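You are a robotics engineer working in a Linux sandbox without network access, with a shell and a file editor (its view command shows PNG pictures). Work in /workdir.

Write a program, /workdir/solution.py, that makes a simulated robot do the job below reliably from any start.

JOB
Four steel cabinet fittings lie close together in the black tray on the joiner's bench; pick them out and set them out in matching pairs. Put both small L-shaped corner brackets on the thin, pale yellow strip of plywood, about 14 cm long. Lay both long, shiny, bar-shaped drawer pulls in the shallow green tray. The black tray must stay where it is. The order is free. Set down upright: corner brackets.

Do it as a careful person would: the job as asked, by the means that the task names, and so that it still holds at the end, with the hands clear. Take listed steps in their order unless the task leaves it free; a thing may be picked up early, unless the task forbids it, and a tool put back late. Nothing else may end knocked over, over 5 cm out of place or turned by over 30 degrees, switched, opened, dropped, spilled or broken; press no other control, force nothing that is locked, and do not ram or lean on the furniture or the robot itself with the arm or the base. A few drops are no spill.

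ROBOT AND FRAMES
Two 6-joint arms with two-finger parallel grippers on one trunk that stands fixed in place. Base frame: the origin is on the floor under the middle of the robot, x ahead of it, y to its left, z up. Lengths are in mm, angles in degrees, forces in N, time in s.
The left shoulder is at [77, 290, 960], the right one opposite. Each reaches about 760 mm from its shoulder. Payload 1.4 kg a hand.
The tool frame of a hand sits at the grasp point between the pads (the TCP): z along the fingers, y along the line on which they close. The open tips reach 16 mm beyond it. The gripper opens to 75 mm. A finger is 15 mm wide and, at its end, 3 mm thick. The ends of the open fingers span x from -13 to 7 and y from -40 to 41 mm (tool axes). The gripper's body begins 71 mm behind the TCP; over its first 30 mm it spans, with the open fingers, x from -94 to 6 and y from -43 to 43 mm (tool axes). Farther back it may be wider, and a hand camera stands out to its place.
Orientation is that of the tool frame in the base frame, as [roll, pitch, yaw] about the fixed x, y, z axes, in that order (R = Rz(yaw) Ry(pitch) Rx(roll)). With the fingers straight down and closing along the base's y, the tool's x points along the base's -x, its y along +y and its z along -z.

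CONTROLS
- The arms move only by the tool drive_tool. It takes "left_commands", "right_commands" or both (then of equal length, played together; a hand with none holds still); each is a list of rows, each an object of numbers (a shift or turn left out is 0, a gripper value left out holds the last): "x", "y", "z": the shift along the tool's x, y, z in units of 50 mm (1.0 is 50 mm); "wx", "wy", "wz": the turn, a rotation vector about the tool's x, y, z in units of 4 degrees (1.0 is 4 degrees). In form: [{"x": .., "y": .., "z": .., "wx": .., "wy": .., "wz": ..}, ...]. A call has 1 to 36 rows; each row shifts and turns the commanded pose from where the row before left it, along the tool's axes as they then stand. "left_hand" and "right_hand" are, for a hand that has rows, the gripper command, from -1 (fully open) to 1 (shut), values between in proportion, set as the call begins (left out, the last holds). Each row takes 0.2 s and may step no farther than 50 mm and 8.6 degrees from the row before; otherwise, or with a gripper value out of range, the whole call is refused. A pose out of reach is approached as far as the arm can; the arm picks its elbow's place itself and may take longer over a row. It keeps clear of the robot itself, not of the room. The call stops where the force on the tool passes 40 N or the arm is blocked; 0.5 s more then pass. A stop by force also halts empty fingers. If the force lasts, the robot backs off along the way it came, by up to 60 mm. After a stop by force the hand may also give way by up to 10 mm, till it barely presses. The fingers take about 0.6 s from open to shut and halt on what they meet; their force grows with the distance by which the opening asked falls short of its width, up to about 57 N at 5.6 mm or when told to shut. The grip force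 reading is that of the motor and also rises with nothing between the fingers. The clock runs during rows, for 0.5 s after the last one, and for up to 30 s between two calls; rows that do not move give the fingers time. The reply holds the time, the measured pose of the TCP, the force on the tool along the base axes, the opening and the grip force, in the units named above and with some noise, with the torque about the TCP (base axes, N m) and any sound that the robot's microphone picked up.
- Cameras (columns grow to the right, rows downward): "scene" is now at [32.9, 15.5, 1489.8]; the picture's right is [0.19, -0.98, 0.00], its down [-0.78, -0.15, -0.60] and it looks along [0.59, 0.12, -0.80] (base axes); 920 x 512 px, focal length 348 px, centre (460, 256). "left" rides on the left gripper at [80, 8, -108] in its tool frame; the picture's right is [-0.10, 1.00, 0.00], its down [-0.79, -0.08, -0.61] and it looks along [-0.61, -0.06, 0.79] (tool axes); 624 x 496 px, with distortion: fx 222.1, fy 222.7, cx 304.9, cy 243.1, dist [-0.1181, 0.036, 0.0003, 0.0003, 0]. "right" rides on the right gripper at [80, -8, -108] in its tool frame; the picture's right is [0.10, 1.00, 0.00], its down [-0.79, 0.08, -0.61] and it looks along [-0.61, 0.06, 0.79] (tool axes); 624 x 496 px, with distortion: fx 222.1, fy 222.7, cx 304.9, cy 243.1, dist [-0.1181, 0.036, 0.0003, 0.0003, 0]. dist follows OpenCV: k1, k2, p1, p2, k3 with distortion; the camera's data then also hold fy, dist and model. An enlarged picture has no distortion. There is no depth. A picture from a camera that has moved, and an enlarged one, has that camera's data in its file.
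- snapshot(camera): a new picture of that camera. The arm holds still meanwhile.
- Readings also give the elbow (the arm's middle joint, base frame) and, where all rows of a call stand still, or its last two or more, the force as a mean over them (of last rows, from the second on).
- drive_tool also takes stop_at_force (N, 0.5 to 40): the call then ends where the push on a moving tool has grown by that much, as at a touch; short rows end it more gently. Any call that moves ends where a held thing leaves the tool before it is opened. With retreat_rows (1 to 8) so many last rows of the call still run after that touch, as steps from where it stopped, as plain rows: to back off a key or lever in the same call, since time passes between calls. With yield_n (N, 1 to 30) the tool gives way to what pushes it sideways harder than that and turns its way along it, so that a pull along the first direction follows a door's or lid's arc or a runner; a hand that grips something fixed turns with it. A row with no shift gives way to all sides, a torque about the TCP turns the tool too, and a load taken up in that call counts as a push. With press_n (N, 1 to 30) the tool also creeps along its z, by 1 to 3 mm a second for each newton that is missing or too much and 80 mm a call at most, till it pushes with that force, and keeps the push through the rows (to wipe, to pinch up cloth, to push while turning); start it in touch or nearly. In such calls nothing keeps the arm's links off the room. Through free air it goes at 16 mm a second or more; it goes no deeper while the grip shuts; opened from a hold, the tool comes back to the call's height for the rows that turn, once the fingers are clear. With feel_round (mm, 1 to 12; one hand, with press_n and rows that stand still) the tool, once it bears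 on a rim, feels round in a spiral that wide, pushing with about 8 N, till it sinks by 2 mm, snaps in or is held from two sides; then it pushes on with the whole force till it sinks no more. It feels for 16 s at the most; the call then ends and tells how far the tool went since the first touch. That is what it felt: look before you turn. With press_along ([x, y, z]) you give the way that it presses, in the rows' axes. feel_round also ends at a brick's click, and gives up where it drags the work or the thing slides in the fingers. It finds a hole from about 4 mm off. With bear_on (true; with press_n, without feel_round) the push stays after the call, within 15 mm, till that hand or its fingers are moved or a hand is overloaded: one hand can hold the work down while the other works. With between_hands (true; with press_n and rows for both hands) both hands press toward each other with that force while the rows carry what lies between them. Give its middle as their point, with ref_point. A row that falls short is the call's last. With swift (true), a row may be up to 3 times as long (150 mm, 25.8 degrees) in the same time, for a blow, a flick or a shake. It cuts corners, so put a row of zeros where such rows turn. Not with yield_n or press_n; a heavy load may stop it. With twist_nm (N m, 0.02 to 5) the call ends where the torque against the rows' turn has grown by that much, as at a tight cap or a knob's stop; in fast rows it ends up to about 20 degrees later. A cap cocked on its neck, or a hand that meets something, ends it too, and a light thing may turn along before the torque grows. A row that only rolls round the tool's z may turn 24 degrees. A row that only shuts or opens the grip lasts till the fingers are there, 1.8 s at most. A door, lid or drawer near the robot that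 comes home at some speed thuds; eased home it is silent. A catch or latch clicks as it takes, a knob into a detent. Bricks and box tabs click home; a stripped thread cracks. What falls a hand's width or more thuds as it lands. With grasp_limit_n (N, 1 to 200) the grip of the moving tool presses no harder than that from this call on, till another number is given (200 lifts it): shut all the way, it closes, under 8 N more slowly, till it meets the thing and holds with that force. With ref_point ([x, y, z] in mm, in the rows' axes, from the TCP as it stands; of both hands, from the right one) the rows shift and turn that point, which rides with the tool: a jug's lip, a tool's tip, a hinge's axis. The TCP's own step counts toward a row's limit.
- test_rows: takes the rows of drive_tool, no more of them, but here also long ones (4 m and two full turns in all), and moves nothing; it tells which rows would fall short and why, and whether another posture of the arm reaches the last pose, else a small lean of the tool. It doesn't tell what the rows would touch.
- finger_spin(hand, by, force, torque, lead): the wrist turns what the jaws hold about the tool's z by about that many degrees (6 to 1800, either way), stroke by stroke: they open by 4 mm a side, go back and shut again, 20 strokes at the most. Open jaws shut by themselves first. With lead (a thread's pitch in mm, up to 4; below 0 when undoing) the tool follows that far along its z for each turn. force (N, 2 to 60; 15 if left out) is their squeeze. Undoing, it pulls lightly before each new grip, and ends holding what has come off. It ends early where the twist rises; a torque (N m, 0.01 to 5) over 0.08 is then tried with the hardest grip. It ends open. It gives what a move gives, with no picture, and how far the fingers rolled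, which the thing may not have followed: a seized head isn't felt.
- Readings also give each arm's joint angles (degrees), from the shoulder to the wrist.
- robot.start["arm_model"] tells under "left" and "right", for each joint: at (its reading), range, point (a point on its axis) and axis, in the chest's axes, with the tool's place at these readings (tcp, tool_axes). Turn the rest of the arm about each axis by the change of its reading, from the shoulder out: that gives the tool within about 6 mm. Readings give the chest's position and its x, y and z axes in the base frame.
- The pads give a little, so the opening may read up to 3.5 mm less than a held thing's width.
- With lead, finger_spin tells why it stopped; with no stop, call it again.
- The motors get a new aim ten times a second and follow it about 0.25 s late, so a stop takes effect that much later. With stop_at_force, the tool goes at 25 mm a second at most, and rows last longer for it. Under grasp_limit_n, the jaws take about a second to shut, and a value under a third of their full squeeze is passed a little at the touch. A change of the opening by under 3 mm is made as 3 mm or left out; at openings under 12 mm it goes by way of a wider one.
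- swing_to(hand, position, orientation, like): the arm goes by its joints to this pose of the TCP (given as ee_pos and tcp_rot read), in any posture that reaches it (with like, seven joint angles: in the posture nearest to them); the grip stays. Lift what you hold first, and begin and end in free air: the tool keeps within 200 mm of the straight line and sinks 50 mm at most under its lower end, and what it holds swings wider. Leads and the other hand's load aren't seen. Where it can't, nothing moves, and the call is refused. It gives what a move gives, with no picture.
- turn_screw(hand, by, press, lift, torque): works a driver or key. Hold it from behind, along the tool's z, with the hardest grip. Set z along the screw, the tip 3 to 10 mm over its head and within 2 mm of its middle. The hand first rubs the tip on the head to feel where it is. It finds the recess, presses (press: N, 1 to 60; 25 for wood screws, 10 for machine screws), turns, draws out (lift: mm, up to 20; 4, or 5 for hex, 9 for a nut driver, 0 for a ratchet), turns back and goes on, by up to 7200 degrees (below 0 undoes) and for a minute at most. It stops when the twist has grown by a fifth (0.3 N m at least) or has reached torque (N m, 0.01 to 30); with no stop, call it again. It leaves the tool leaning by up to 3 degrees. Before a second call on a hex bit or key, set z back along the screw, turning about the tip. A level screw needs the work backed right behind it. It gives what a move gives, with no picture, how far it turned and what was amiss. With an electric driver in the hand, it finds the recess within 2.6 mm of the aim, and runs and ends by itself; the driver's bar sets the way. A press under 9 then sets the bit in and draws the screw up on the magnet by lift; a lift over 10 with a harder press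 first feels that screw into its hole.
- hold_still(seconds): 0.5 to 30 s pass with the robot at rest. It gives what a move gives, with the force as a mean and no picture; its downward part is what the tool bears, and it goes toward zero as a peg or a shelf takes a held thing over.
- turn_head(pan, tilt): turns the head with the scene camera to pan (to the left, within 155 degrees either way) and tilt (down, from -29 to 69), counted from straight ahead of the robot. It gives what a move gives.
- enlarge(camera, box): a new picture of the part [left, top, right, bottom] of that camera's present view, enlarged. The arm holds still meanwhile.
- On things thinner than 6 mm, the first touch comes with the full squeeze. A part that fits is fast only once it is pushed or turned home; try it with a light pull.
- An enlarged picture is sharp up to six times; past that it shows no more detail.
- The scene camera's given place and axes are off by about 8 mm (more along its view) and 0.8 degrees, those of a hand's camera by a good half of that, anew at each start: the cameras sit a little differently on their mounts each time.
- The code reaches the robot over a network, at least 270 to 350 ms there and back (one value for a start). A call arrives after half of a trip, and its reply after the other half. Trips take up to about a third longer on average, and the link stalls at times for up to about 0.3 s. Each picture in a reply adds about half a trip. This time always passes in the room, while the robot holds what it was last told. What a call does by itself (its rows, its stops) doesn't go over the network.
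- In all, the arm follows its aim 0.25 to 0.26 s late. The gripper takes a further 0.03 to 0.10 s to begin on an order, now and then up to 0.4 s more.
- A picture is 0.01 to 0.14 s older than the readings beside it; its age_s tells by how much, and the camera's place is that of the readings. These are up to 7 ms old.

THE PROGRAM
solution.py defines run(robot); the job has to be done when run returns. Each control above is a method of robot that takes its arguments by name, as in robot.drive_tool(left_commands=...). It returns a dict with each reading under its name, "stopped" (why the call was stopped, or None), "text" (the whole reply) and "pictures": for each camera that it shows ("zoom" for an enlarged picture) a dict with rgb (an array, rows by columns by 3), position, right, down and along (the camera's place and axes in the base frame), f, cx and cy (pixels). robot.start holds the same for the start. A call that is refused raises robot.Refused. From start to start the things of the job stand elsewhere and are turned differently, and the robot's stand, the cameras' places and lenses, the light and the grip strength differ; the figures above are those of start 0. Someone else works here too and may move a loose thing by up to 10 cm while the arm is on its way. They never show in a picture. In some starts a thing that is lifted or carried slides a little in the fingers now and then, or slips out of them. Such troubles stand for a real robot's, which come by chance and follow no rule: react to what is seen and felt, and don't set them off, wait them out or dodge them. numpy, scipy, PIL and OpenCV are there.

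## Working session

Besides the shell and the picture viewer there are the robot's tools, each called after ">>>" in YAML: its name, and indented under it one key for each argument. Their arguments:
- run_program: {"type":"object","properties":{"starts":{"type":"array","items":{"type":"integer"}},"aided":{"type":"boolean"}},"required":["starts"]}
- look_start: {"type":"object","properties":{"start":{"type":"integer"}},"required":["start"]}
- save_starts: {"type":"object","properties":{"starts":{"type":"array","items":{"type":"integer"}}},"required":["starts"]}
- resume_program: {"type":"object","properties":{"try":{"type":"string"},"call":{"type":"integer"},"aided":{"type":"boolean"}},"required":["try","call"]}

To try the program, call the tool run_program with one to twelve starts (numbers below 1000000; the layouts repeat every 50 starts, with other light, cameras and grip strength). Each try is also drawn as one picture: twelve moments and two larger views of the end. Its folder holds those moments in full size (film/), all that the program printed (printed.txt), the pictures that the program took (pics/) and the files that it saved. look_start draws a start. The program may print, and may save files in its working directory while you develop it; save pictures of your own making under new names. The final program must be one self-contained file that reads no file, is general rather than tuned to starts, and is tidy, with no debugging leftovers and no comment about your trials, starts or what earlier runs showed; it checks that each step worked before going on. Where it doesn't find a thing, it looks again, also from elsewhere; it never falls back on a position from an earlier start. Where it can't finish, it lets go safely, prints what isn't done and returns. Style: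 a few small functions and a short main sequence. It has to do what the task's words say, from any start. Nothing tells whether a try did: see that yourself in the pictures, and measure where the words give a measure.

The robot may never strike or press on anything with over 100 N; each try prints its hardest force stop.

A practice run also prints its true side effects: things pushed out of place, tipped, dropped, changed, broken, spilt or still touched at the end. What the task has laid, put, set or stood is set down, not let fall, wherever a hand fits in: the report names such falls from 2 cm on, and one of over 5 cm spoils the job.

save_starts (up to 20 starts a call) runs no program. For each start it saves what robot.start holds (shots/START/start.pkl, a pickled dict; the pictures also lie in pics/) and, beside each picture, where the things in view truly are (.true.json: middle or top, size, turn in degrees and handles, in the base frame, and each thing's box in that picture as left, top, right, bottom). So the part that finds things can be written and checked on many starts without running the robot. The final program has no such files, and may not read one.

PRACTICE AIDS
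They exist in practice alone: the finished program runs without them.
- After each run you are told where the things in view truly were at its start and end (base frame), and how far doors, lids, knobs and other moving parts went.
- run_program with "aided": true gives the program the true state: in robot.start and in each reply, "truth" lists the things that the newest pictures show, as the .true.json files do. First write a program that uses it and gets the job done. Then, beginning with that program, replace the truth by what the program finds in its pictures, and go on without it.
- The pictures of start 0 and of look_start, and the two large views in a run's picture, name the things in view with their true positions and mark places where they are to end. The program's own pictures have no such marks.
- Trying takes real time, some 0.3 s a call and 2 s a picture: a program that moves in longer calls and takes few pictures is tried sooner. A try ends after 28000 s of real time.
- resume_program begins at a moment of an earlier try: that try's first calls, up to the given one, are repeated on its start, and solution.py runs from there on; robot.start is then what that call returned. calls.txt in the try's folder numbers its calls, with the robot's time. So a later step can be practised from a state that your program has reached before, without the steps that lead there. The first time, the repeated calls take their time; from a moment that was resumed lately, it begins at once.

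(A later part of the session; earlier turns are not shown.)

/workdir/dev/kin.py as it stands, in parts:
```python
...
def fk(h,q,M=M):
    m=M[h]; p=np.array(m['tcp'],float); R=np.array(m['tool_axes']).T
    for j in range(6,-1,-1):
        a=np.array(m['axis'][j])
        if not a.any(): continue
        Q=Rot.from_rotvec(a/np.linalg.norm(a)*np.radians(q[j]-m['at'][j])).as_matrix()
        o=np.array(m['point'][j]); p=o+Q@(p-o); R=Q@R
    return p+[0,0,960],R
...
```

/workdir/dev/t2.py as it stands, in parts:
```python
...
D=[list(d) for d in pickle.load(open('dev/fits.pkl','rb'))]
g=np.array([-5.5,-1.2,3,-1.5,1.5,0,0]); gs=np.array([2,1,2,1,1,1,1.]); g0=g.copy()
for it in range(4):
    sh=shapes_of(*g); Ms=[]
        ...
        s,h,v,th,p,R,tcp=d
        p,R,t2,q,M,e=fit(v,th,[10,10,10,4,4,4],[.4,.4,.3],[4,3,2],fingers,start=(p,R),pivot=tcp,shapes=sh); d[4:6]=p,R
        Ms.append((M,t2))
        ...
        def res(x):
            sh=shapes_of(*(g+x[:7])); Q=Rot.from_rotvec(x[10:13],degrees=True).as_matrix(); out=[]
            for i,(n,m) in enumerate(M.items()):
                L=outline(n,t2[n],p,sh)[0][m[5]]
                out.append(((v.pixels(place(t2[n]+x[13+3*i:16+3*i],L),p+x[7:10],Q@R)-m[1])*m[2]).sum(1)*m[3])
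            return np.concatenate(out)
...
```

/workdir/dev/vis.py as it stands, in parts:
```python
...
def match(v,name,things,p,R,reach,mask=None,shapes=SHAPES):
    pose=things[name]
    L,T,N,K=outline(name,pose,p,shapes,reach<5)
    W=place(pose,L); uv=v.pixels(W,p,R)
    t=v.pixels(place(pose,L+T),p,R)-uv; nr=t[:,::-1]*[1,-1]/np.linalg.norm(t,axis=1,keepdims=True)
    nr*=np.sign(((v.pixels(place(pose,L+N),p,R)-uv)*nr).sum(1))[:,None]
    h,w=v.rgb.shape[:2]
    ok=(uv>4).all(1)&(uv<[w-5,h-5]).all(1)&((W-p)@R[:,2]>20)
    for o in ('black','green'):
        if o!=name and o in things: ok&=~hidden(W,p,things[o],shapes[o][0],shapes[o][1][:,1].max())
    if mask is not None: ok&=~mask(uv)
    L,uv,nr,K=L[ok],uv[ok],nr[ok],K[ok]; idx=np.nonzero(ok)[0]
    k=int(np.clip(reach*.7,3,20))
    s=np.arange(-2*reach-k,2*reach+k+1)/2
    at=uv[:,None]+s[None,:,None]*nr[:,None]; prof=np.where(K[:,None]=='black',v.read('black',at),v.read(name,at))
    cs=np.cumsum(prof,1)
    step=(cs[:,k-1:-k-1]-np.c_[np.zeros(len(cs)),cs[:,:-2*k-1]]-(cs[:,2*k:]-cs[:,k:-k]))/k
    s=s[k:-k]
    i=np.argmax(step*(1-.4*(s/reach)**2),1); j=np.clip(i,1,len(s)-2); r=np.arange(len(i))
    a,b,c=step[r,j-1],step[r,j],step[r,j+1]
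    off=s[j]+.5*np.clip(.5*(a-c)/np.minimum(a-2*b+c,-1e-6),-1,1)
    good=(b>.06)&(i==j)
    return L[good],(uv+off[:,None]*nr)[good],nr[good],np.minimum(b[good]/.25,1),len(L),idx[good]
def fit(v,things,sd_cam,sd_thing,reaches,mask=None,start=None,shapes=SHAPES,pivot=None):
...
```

View /workdir/dev/m.png

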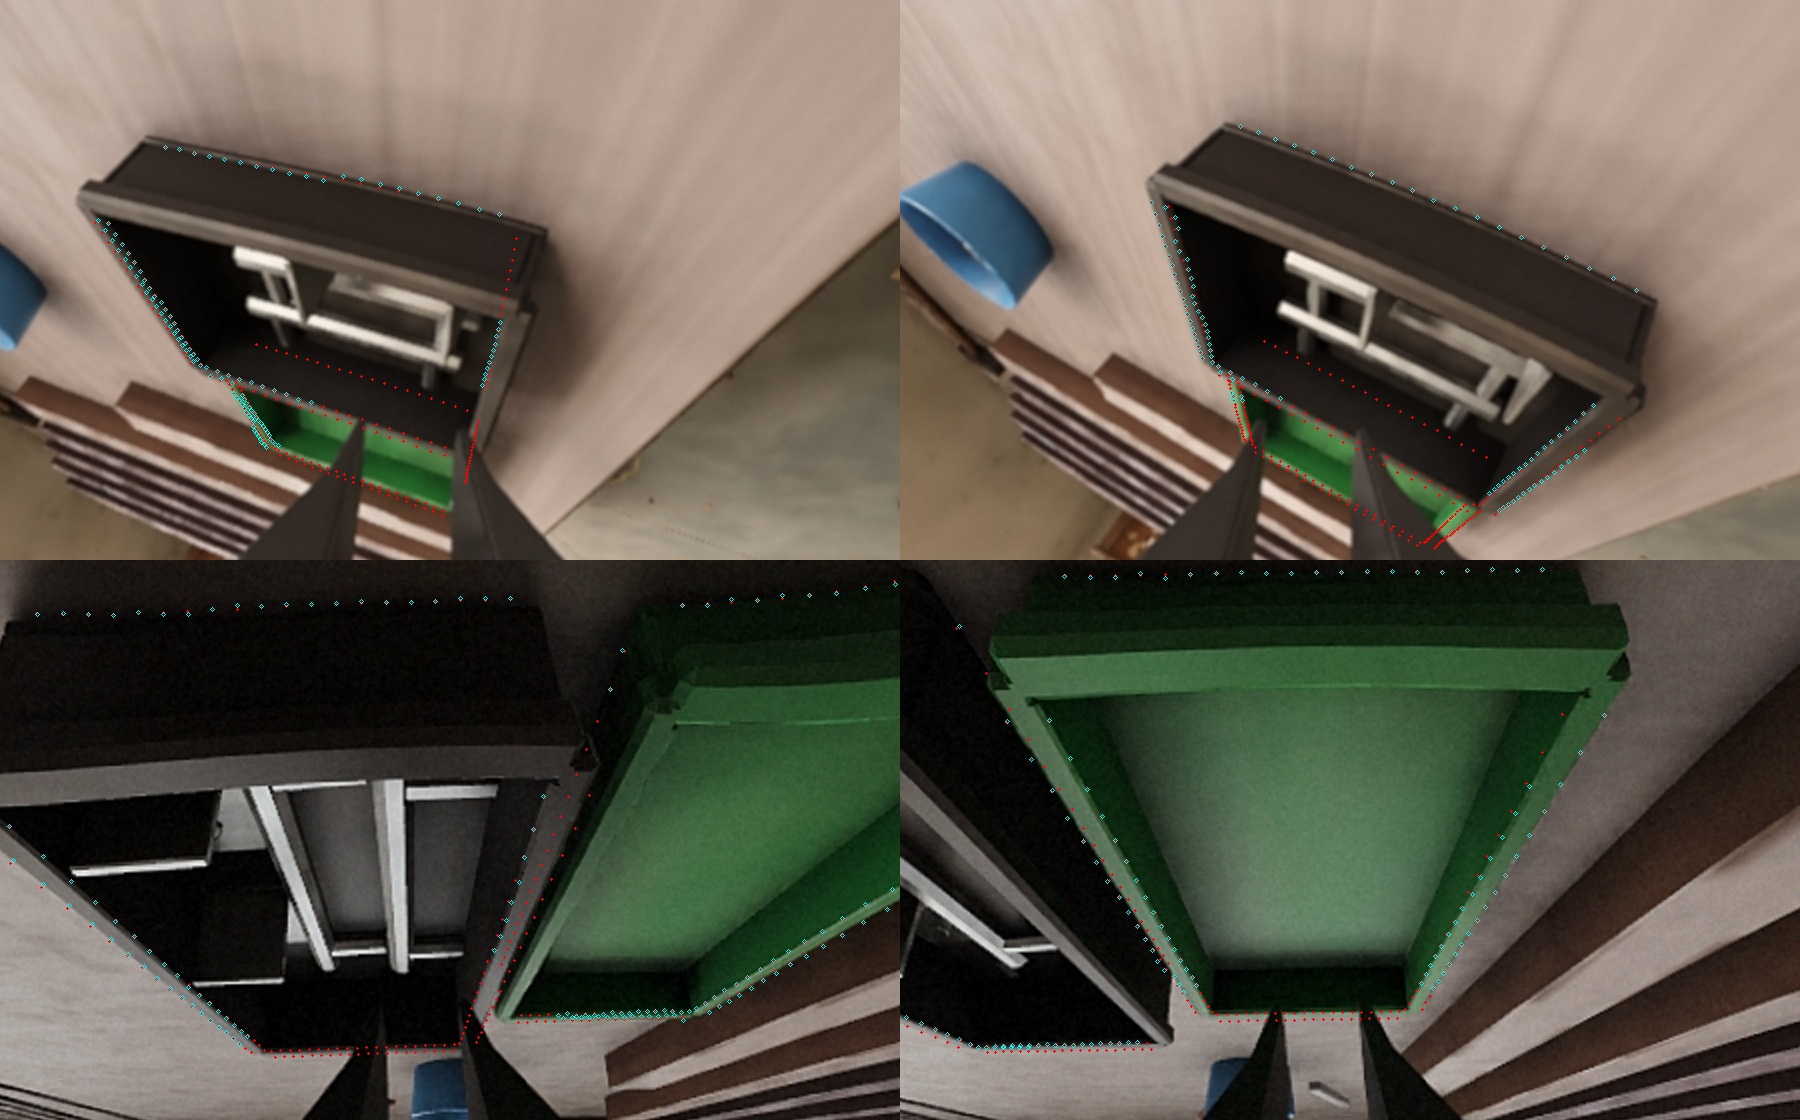

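```bash
cd /workdir; sed -i 's/,len(L),idx\[good\]/,len(L),idx[good],(pose,p)/' dev/vis.py; sed -i 's/L=outline(n,t2\[n\],p,sh)/L=outline(n,*m[6],sh)/; s/g=np.array(\[-5.5,-1.2,3,-1.5,1.5,0,0\])/g=np.array([-4.8,-1.2,1.8,-1.2,1.2,0,0])/; s/\[4,3,2\],fingers/[7,4,3,2],fingers/; s/range(4)/range(5)/' dev/t2.py; time python3 dev/t2.py
```

```text
[-4.89 -0.6   2.88 -1.61  1.64 -0.23 -0.17] 0.30139027639894145
[-4.9  -0.24  3.18 -1.41  1.57 -0.45 -0.27] 0.2949350316731738
[-4.89 -0.03  3.28 -1.16  1.58 -0.61 -0.33] 0.2844194200098048
[-4.82 -0.09  3.37 -1.14  2.4  -0.65 -0.39] 0.2823760450503554
[-4.72 -0.27  3.58 -1.45  4.31 -0.64 -0.44] 0.2802608098275243
real	0m56.576s
user	0m56.351s
sys	0m0.323s
```

```bash
cd /workdir; python3 - <<'E'
from PIL import Image
import numpy as np, glob
def g(f,box,s,gam=0.6):
    im=Image.open(f).convert('RGB').crop(box); im=im.resize((im.width*s,im.height*s),Image.BICUBIC)
    return Image.fromarray((255*(np.array(im)/255.)**gam).astype('uint8'))
W=Image.new('RGB',(1800,1200))
f='runs/005_start2/pics/006_zoom.png'
W.paste(g(f,(200,55,380,175),5),(0,0))
W.paste(g(f,(480,360,660,480),5),(900,0))
f=sorted(glob.glob('runs/007_start0/pics/*left.png'))[-2]
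W.paste(g(f,(300,0,480,120),5),(0,600))
f=sorted(glob.glob('runs/007_start0/pics/*left.png'))[-1]
W.paste(g(f,(330,0,510,120),5),(900,600))
W.save('dev/m.png')
E
```

```text
(no output)
```

View /workdir/dev/m.png

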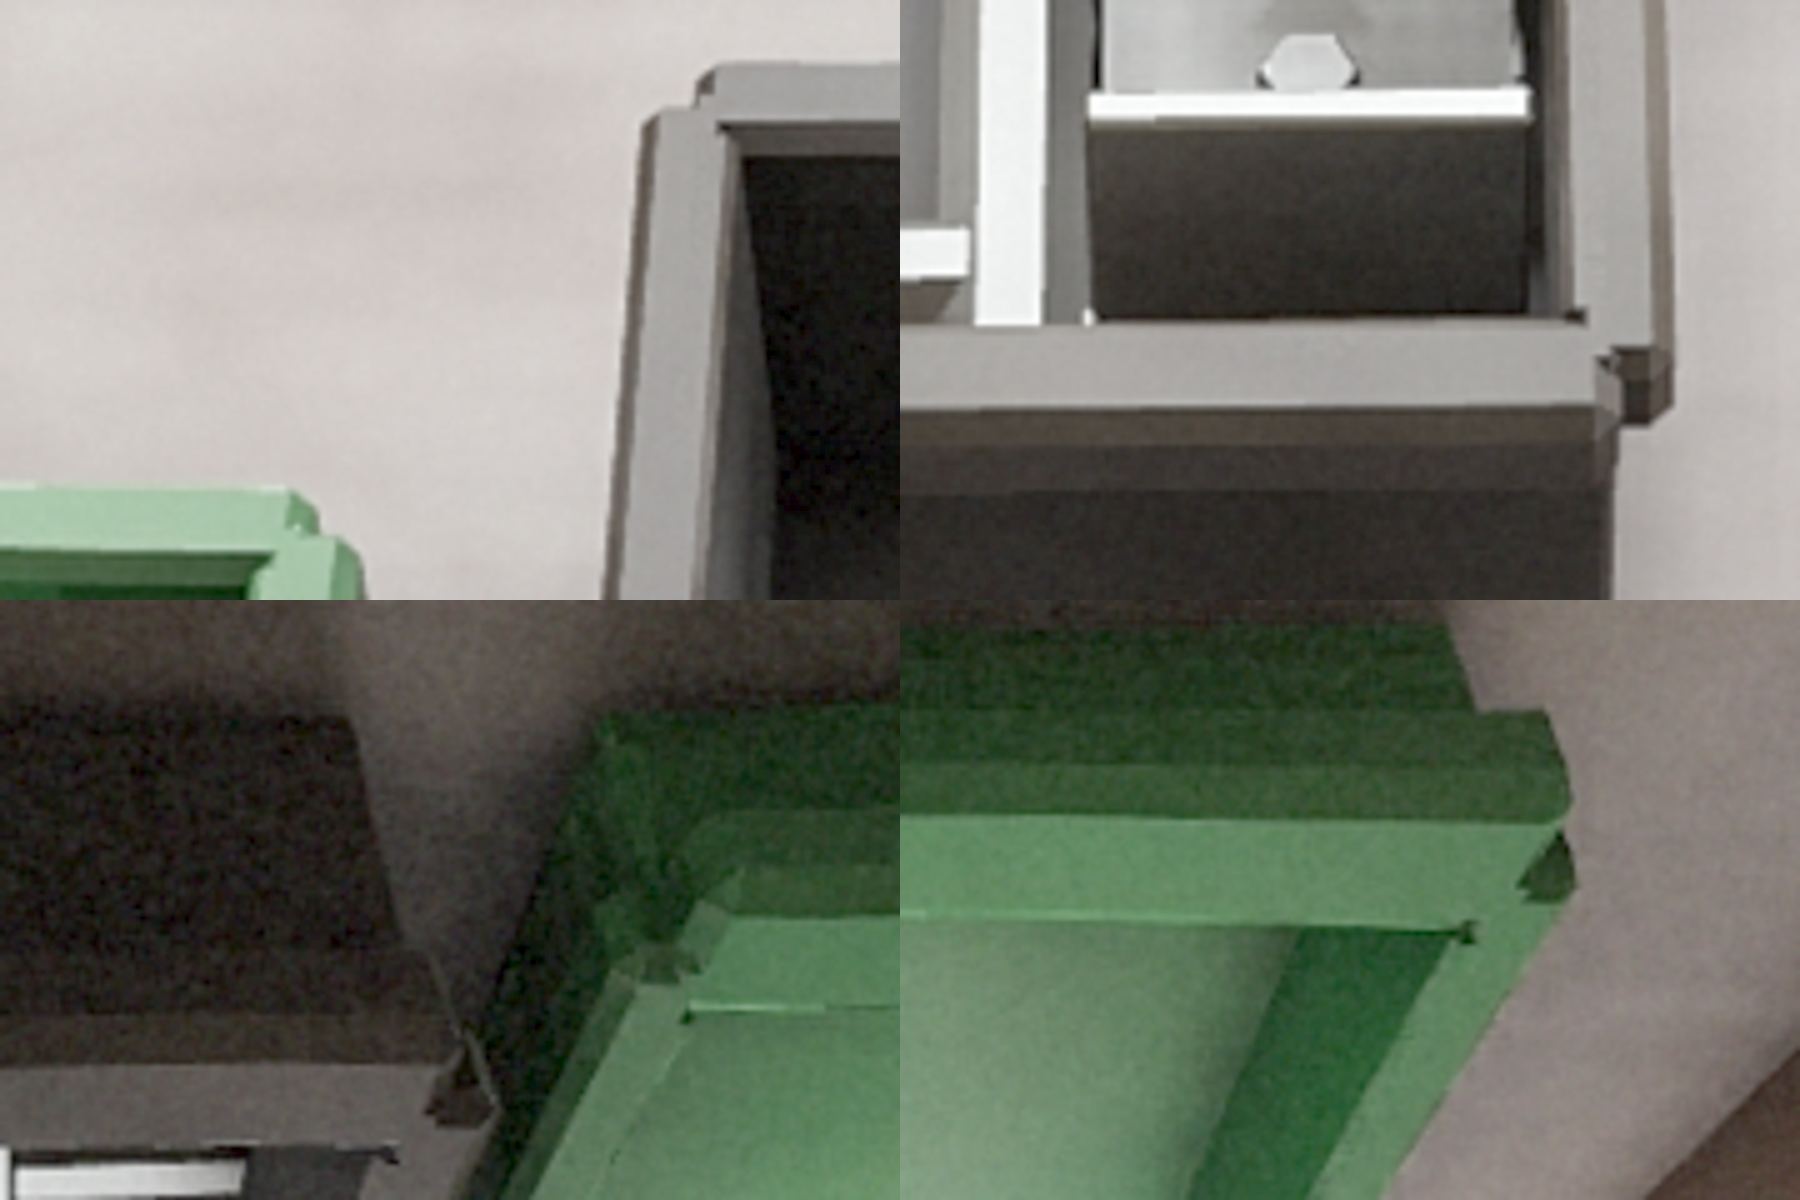

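```bash
cd /workdir; cat > dev/lag.py <<'E'
import sys,re; sys.path.insert(0,'dev')
from kin import *
np.set_printoptions(precision=2,suppress=True,linewidth=200)
idx=[0,1,3,4,5,6]
def jac(h,q):
    p,R=fk(h,q); J=[]
    for j in idx:
        q2=np.array(q,float); q2[j]+=.01; a,A=fk(h,q2); J.append(np.r_[a-p,Rot.from_matrix(A@R.T).as_rotvec(degrees=True)]/.01)
    return np.array(J).T
for run in sys.argv[1:]:
  prev={}; print(run)
  for l in open(f'runs/{run}/printed.txt'):
    m=re.findall(r'\[([^\]]*)\]',l)
    if 'reach' in l or len(m)<5: break
    h=l.split()[0]; f=lambda s:np.array([float(x) for x in s.replace(',',' ').split()])
    e=np.r_[f(m[1]),f(m[2])]; q=f(m[4])
    lag=-np.linalg.solve(jac(h,q),e)
    if h in prev: print(h[0],'dq',(q-prev[h])[idx].round(1),'\tlag',lag,'e',e[:3])
    prev[h]=q
E
python3 dev/lag.py 006_start2 | sed -n '1,45p' | cut -c1-150; python3 dev/lag.py 007_start1 007_start39| cut -c1-150
```

```text
006_start2
r dq [-18.7  -0.7  37.  -92.6 -77.   -5.3] 	lag [-0.16  0.5   0.1  -0.56 -0.49  0.35] e [0.1 0.8 2. ]
r dq [  2.  -11.6  15.2  -8.5   1.5 -84.2] 	lag [ 0.09 -0.44  0.47 -0.06 -0.07 -0.38] e [ 2.3 -0.4 -0.5]
r dq [ 0.   0.   0.   1.  -0.1 -1. ] 	lag [ 0.13 -0.4   0.46 -1.06 -0.04  0.5 ] e [ 1.2 -0.8 -2.1]
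r dq [ 15.6  14.5 -54.8  87.1  47.6   2.4] 	lag [ 0.22  0.68 -0.64  0.31  0.3   0.18] e [-0.8 -1.2  1.8]
r dq [  8.9  25.5 -27.   -2.7   2.3   9.5] 	lag [ 0.18  1.23 -1.67  0.91  0.31  0.1 ] e [-0.9 -1.5  2.9]
r dq [ 0.   0.2  9.1 -9.6  0.   0.1] 	lag [ 0.11  1.02 -0.45  0.16  0.27  0.04] e [ 0.2 -0.2  6.8]
r dq [ -1.8  13.  -34.   15.2   2.9  -3.5] 	lag [-0.28  1.2  -0.51  0.61  0.39 -0.28] e [-0.9  4.1  9.6]
r dq [  0.   -2.4  19.4 -14.    0.    0. ] 	lag [-0.25 -0.7  -1.31  0.29  0.42 -0.24] e [ -6.9   0.4 -13.3]
r dq [ 0.1  0.1 -0.7  0.1  0.1  0. ] 	lag [-0.27 -0.92 -0.7   0.46  0.46 -0.16] e [ -4.5   2.1 -11.9]
r dq [-0.1  0.1 -0.9  0.5 -0.1  0. ] 	lag [-0.23 -1.06 -0.09  0.19  0.46 -0.12] e [ -3.2   2.4 -10.1]
r dq [ 0.   0.  -0.7  0.6  0.   0. ] 	lag [-0.23 -1.07  0.06  0.05  0.46 -0.11] e [-3.1  2.4 -9.6]
r dq [ 0.   0.  -0.7  0.6  0.   0. ] 	lag [-0.19 -0.67 -0.56  0.58  0.5  -0.21] e [-2.7  2.4 -8.6]
r dq [ 0.   0.  -0.4  0.4  0.   0. ] 	lag [-0.22 -0.79 -0.38  0.35  0.5  -0.12] e [-3.1  2.4 -9. ]
r dq [0.  0.1 0.  0.  0.  0. ] 	lag [-0.2  -0.9   0.29 -0.21  0.51 -0.1 ] e [-2.9  2.3 -7. ]
r dq [ 0.  -0.2  0.2 -0.4  0.1  0. ] 	lag [-0.19 -0.87  0.65 -0.39  0.49 -0.09] e [-2.2  2.6 -4.9]
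r dq [ 0.  -0.1  1.  -0.6  0.   0. ] 	lag [-0.26 -0.78  0.21 -0.3   0.4  -0.12] e [-3.5  2.3 -6.4]
r dq [ 0.   0.1  0.2 -0.2  0.  -0.1] 	lag [-0.19 -0.85  0.49 -0.53  0.43 -0.05] e [-3.1  1.8 -5.8]
r dq [ 0.  -0.1  0.3 -0.3  0.   0. ] 	lag [-0.18 -0.9   0.83 -0.83  0.43 -0.05] e [-3.   1.8 -4.7]
r dq [ 0.  -0.1  1.  -0.8  0.   0.1] 	lag [-0.17 -0.85  0.33 -0.45  0.48 -0.05] e [-3.4  1.6 -6.6]
r dq [ 0.   0.   0.  -0.1  0.   0. ] 	lag [-0.18 -0.81  0.65 -0.74  0.43 -0.05] e [-3.2  1.7 -4.7]
r dq [ 0.   0.   0.6 -0.6  0.  -0.1] 	lag [-0.14 -0.59  0.25 -0.29  0.51 -0.03] e [-2.6  1.8 -4.3]
r dq [-0.1  0.1 -0.5  0.2  0.   0. ] 	lag [-0.26 -0.06 -0.49  0.05  0.42 -0.13] e [-3.8  2.2 -3.1]
r dq [ 0.   0.2 -2.   0.7  0.  -0.1] 	lag [-0.31  0.63 -0.31  0.35  0.3  -0.27] e [-1.4  3.9  4.8]
r dq [-0.1  0.6 -1.1  0.5  0.  -0.1] 	lag [-0.33  0.72 -0.42  0.3   0.21 -0.24] e [-1.7  3.6  5. ]
r dq [-0.2  1.  -1.9  0.9  0.  -0.1] 	lag [-0.29  0.55 -0.17  0.21  0.23 -0.21] e [-1.2  3.5  4.7]
r dq [ 0.1 -0.1  0.5 -0.2  0.   0. ] 	lag [-0.2   0.02  0.6  -0.18  0.35 -0.04] e [-0.3  3.3  3.5]
r dq [ 0.  -0.2  1.8 -0.6  0.   0. ] 	lag [-0.1  -0.77  0.62 -0.48  0.4   0.06] e [-1.8  1.4 -4.3]
r dq [ 0.1 -0.5  2.1 -1.1  0.   0. ] 	lag [-0.13 -1.03  0.07 -0.2   0.37  0.16] e [-3.2  0.8 -9.5]
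r dq [ 0.  -0.7  1.1 -0.5  0.   0. ] 	lag [ 0.01 -1.15  0.51 -0.43  0.45  0.28] e [-1.9  0.2 -8.4]
r dq [ 0.1 -0.7  1.3 -0.6  0.   0.1] 	lag [ 0.03 -1.16  0.61 -0.57  0.5   0.4 ] e [-1.9  0.1 -8. ]
r dq [ 0.  -0.8  1.5 -0.8  0.   0. ] 	lag [ 0.11 -0.99  0.22 -0.38  0.53  0.49] e [-1.9 -0.8 -8.3]
r dq [0.1 0.  0.  0.  0.  0. ] 	lag [ 0.24 -0.66 -0.43 -0.07  0.54  0.52] e [-2.  -2.3 -8.4]
r dq [ 0.2  0.1 -0.4  0.1  0.1  0.2] 	lag [ 0.2  -0.36 -0.78  0.18  0.56  0.58] e [-2.1 -1.9 -7.2]
r dq [ 0.1  0.  -0.6  0.   0.1  0.2] 	lag [ 0.25  0.06 -0.9   0.35  0.51  0.53] e [-1.  -1.9 -3.8]
r dq [ 0.2  0.1 -0.9  0.3  0.   0.1] 	lag [ 0.26  0.25 -0.57  0.22  0.53  0.65] e [ 0.2 -1.4 -0.2]
r dq [-0.1  0.   0.1 -0.1  0.   0. ] 	lag [ 0.17 -0.06 -0.04  0.1   0.58  0.52] e [ 0.5  0.1 -0.3]
r dq [ 0.  -0.1  0.4 -0.1  0.   0. ] 	lag [ 0.   -0.28  0.13  0.05  0.36  0.31] e [-0.1  1.  -1.7]
r dq [-0.2 -0.1  1.  -0.2  0.  -0.1] 	lag [-0.03 -0.53 -0.3   0.18  0.43  0.13] e [-2.   0.6 -6.3]
r dq [ 0.  -0.1  0.6 -0.2  0.   0. ] 	lag [-0.14 -0.9   0.11 -0.21  0.25 -0.04] e [-2.9  0.8 -8. ]
r dq [-0.2 -0.1  0.2  0.   0.  -0.1] 	lag [-0.21 -1.02  0.25 -0.21  0.22 -0.11] e [-2.9  1.5 -8.4]
r dq [ 0.  -0.5  0.8 -0.2  0.  -0.1] 	lag [-0.36 -1.    0.23 -0.18  0.05 -0.32] e [-3.5  2.3 -8.3]
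r dq [-29.8 -42.3  46.4  17.4  21.8  57.4] 	lag [-0.35 -0.54  0.14  0.3   0.3   0.25] e [ 1.8  2.5 -2.3]
l dq [ 47.2  45.3 -52.  -16.3  10.4  44.5] 	lag [ 0.22  0.24  0.52 -0.32  0.68  0.62] e [0.5 0.3 4.4]
l dq [  0.1  -0.8  13.2 -12.    0.3   0.2] 	lag [ 0.17 -0.07  0.77 -0.56  0.51  0.41] e [0.8 0.  2.8]
007_start1
r dq [ 33.5   3.6   9.9 -23.1   1.5  32.7] 	lag [ 0.2   0.4   0.44 -0.92  0.53  0.51] e [-1.6 -0.3  4. ]
r dq [ 14.5  26.6 -31.3  -5.4 -23.1 -72.1] 	lag [ 0.07  1.33 -1.84  1.25 -0.39 -0.68] e [-1.5 -2.5  1.9]
r dq [ 0.   1.7  4.2 -6.2  0.   0. ] 	lag [ 0.02  0.77  0.04  0.16 -0.42 -0.73] e [ 1.8 -0.3  6.5]
r dq [ -1.3   3.8 -11.4   0.6   2.9  -3.8] 	lag [-0.52  1.   -1.26  0.62  0.37 -0.58] e [-5.2  4.3  2.5]
r dq [-0.5  1.1  5.3 -6.6  0.  -0.4] 	lag [-0.02  0.91 -0.27 -0.12  0.31 -0.07] e [-1.1  0.7  6.5]
r dq [-2.  -1.2 -7.5 24.5 -6.5  0. ] 	lag [-0.15 -1.03  0.43 -0.43 -0.41  0.14] e [-0.7 -0.3 -6.5]
r dq [-17.7 -13.5  22.7 -25.1  24.4  61.9] 	lag [-0.09 -0.53 -0.01 -0.08  0.35  0.73] e [-0.9  1.1 -4.2]
r dq [  0.    1.5   7.7 -10.6   0.    0.1] 	lag [-0.08  0.86 -0.46  0.4   0.39  0.72] e [0.2 1.3 4.7]
r dq [  7.5  -1.  -16.6  47.4   0.8  15.1] 	lag [ 0.04 -0.11 -0.98  0.08 -0.36  0.23] e [-3.5 -2.4 -4.3]
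r dq [-30.1 -23.   22.1  -0.4   0.4 -29.7] 	lag [-0.21 -0.24  0.01  0.44 -0.77 -0.4 ] e [ 1.6 -1.5 -1.1]
l dq [ 53.1  58.3 -76.6  -5.2  15.5  49. ] 	lag [ 0.04 -4.77  6.89 -4.2   0.14  0.32] e [ -2.1   1.6 -13.4]
l dq [  0.  -10.6  25.3 -18.4   0.    0.3] 	lag [ 0.06  1.04 -1.06  1.84  0.22 -0.05] e [ 3.7 -2.6  6.1]
l dq [ 0.  -0.8  9.1 -7.4  0.   0.1] 	lag [-0.    1.03 -0.61  0.47  0.27 -0.02] e [ 0.2 -1.1  6.6]
l dq [-11.7 -11.7  22.  -11.4  -5.  -10.5] 	lag [ 0.43 -1.48  1.59 -0.62  0.06  0.12] e [ 4.2  2.4 -4.7]
007_start39
r dq [ 33.2   3.6  10.7 -23.7   1.7  32.5] 	lag [ 0.01  0.08  0.55 -0.57  0.24  0.28] e [0.2 0.5 2.8]
r dq [ 26.5  35.4 -47.4   2.  -22.5 -59. ] 	lag [ 0.16  0.76 -0.63  0.36 -0.46 -0.32] e [ 1.3 -2.3  3.3]
r dq [ 0.1  0.6  6.4 -7.   0.   0.1] 	lag [ 0.07  0.58  0.31 -0.4  -0.45 -0.31] e [ 1.5 -1.1  6. ]
r dq [ -2.4   9.1 -23.2   9.3   2.9  -4.6] 	lag [-0.26 -0.48  1.96 -0.76  0.28 -0.43] e [0.  4.5 5.6]
r dq [ 0.   0.   9.3 -8.1  0.  -0.1] 	lag [-0.13 -1.38  2.29 -1.53  0.37 -0.2 ] e [-0.8  2.5 -1.9]
r dq [ -0.1 -11.6  11.    6.   -3.7   1.3] 	lag [ 0.1  -2.14  3.08 -1.3  -0.51  0.4 ] e [ 6.3  1.8 -3.1]
r dq [  8.8 -19.9  32.7 -22.1  20.4  48.4] 	lag [ 0.24 -0.68  0.16 -0.24  0.71  0.24] e [-0.5 -0.5 -4.4]
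r dq [  0.2   2.2   6.8 -10.6   0.    0.1] 	lag [ 0.09  0.29  0.47 -0.03  0.61 -0.01] e [1.2 2.9 4.7]
r dq [-32.5   2.  -22.7  49.    0.7  14.6] 	lag [-0.21  0.87 -0.89  0.55  0.07  0.09] e [-1.7  1.   1.4]
r dq [-30.7 -22.1  21.9   0.4   0.5 -30.2] 	lag [ 0.18 -0.24  0.37  0.11 -0.45 -0.02] e [ 1.4 -2.6  0.4]
l dq [ 44.7  27.3 -25.4 -22.1   8.3  42.7] 	lag [ 0.21  0.67 -0.96  0.4   0.77  0.27] e [-2.1  0.6  0.4]
l dq [ 0.1  0.1  7.5 -8.2  0.2  0.2] 	lag [ 0.11  0.76 -0.92  0.78  0.43  0.06] e [-0.5 -0.1  1.7]
l dq [ 0.   1.4  6.1 -7.4  0.1  0. ] 	lag [ 0.1   0.76 -1.09  0.96  0.42  0.05] e [-0.7 -0.1  1. ]
l dq [-12.4 -21.4  30.6  -9.5  -3.9 -11.6] 	lag [-0.31 -0.96  0.58 -0.2  -0.32 -0.32] e [ 1.  -1.5 -3. ]
```

```bash
cd /workdir && ls -la . dev runs && cat dev/base.py && cat dev/kin.py
```

```text
.:
total 32
drwxr-xr-x  7 agent agent 4096 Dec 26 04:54 .
drwxr-xr-x 22 root  root  4096 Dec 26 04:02 ..
drwxr-xr-x  2 agent agent 4096 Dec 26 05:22 dev
drwxr-xr-x  2 agent agent 4096 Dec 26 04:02 pics
drwxr-xr-x 13 agent agent 4096 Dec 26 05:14 runs
drwxr-xr-x 52 agent agent 4096 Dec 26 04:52 shots
-rw-r--r--  1 agent agent 3690 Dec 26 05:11 solution.py
drwxr-xr-x  3 agent agent 4096 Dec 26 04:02 start0

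dev:
total 289188
drwxr-xr-x 2 agent agent      4096 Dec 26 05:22 .
drwxr-xr-x 7 agent agent      4096 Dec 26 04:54 ..
-rw-r--r-- 1 agent agent      2099 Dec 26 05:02 base.py
-rw-r--r-- 1 agent agent 292532048 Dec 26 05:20 fits.pkl
-rw-r--r-- 1 agent agent      1378 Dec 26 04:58 kin.py
-rw-r--r-- 1 agent agent       772 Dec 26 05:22 lag.py
-rw-r--r-- 1 agent agent   1061355 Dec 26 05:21 m.png
-rw-r--r-- 1 agent agent   2468084 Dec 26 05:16 m2.png
-rw-r--r-- 1 agent agent       646 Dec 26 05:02 r2.py
-rw-r--r-- 1 agent agent      1057 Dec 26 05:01 reach.py
-rw-r--r-- 1 agent agent      1096 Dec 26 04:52 summ.py
-rw-r--r-- 1 agent agent      1514 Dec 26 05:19 t1.py
-rw-r--r-- 1 agent agent      9187 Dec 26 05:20 t1.txt
-rw-r--r-- 1 agent agent      1472 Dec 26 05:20 t2.py
-rw-r--r-- 1 agent agent      5556 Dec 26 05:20 vis.py

runs:
total 52
drwxr-xr-x 13 agent agent 4096 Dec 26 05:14 .
drwxr-xr-x  7 agent agent 4096 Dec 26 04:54 ..
drwxr-xr-x  4 agent agent 4096 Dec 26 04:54 004_start2
drwxr-xr-x  4 agent agent 4096 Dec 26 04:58 005_start2
drwxr-xr-x  4 agent agent 4096 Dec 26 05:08 006_start2
drwxr-xr-x  4 agent agent 4096 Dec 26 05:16 007_start0
drwxr-xr-x  4 agent agent 4096 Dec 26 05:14 007_start1
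drwxr-xr-x  4 agent agent 4096 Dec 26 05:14 007_start17
drwxr-xr-x  4 agent agent 4096 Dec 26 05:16 007_start26
drwxr-xr-x  4 agent agent 4096 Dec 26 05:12 007_start36
drwxr-xr-x  4 agent agent 4096 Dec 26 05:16 007_start39
drwxr-xr-x  4 agent agent 4096 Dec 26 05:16 007_start4
drwxr-xr-x  4 agent agent 4096 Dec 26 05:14 007_start47
import numpy as np, pickle
from scipy.spatial.transform import Rotation as Rot

DOWN = np.diag([-1., 1., -1.])
LOG = []
def rz(d): return Rot.from_euler('z', d, degrees=True).as_matrix()
def ry(d): return Rot.from_euler('y', d, degrees=True).as_matrix()
def eul(a): return Rot.from_euler('xyz', a, degrees=True).as_matrix()
def pose(r, h):
    return np.array(r[h+'_ee_pos'], float), eul(r[h+'_tcp_rot'])
def rows(p0, R0, p1, R1, step=40., turn=7., n=None):
    rv = Rot.from_matrix(R0.T @ R1).as_rotvec(degrees=True)
    n = n or int(max(1, np.ceil(np.linalg.norm(p1-p0)/step), np.ceil(np.linalg.norm(rv)/turn)))
    out = []
    for i in range(n):
        R = R0 @ Rot.from_rotvec(rv*i/n, degrees=True).as_matrix()
        d = R.T @ (p1-p0)/n/50
        out.append(dict(zip(('x','y','z','wx','wy','wz'), map(float, [*d, *(rv/n/4)]))))
    return out
class Bot:
    def __init__(s, robot):
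        s.robot = robot; s.r = robot.start
        s.cmd = {h: pose(s.r, h) for h in ('left', 'right')}
    def log(s, tag, r):
        LOG.append((tag, r)); return r
    def go(s, h, p, R, tail=1, step=40., **kw):
        p = np.array(p, float)
        r = s.r = s.robot.drive_tool(**{h+'_commands': rows(*s.cmd[h], p, R, step)+[{}]*tail}, **kw)
        s.cmd[h] = (p, R)
        s.log('go', r)
        q, Q = pose(r, h)
        print(h, p.round(1), 'err', (q-p).round(1), Rot.from_matrix(Q@R.T).as_rotvec(degrees=True).round(1), 'F', r[h+'_contact_force'], r[h+'_joint angles'], r[h+'_grip_width'], r['time'], r['stopped'], [l for l in r['text'].split('\n') if 'reach' in l])
        return r
    def snap(s, cam):
        return s.log('snap '+cam, s.robot.snapshot(camera=cam))
    def zoom(s, cam, box):
        return s.log('zoom '+cam, s.robot.enlarge(camera=cam, box=[int(b) for b in box]))
    def done(s):
        pickle.dump(LOG, open('log.pkl', 'wb'))
def proj(P, c):
    d = np.array(c)-P['position']
    return P['cx']+P['f']*(d@P['right'])/(d@P['along']), P['cy']+P['f']*(d@P['down'])/(d@P['along'])
def truth(r, name):
    return [t for t in r['truth'] if t['name'] == name and 'centre' in t]
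import numpy as np, pickle
from scipy.spatial.transform import Rotation as Rot
from scipy.optimize import least_squares
S=pickle.load(open('/workdir/shots/2/start.pkl','rb'))
M=S['arm_model']
DOWN=np.diag([-1.,1,-1])
def rz(d): return Rot.from_euler('z', d, degrees=True).as_matrix()
def ry(d): return Rot.from_euler('y', d, degrees=True).as_matrix()
def rx(d): return Rot.from_euler('x', d, degrees=True).as_matrix()
def fk(h,q,M=M):
    m=M[h]; p=np.array(m['tcp'],float); R=np.array(m['tool_axes']).T
    for j in range(6,-1,-1):
        a=np.array(m['axis'][j])
        if not a.any(): continue
        Q=Rot.from_rotvec(a/np.linalg.norm(a)*np.radians(q[j]-m['at'][j])).as_matrix()
        o=np.array(m['point'][j]); p=o+Q@(p-o); R=Q@R
    return p+[0,0,960],R
def ik(h,p,R,q0=None):
    idx=[0,1,3,4,5,6]
    q=np.array(M[h]['at'] if q0 is None else q0,float)
    def f(x):
        q[idx]=x; a,A=fk(h,q)
        return np.r_[a-p,200*Rot.from_matrix(A@R.T).as_rotvec()]
    s=least_squares(f,q[idx].copy())
    q[idx]=s.x
    return q.round(1),np.abs(s.fun).max()
if __name__=='__main__':
    print(fk('right',[17.4, 49.3, 0.0, 50.9, 79.1, 89.9, 17.9]))
    for h in ['right','left']:
      for x,y in [(440,-43),(490,57),(546,7),(606,57),(600,124),(655,226),(340,-97),(600,-240)]:
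        for z in [815,860,900,940]:
            print(h,x,y,z,ik(h,np.array([x,y,z]),DOWN))
```

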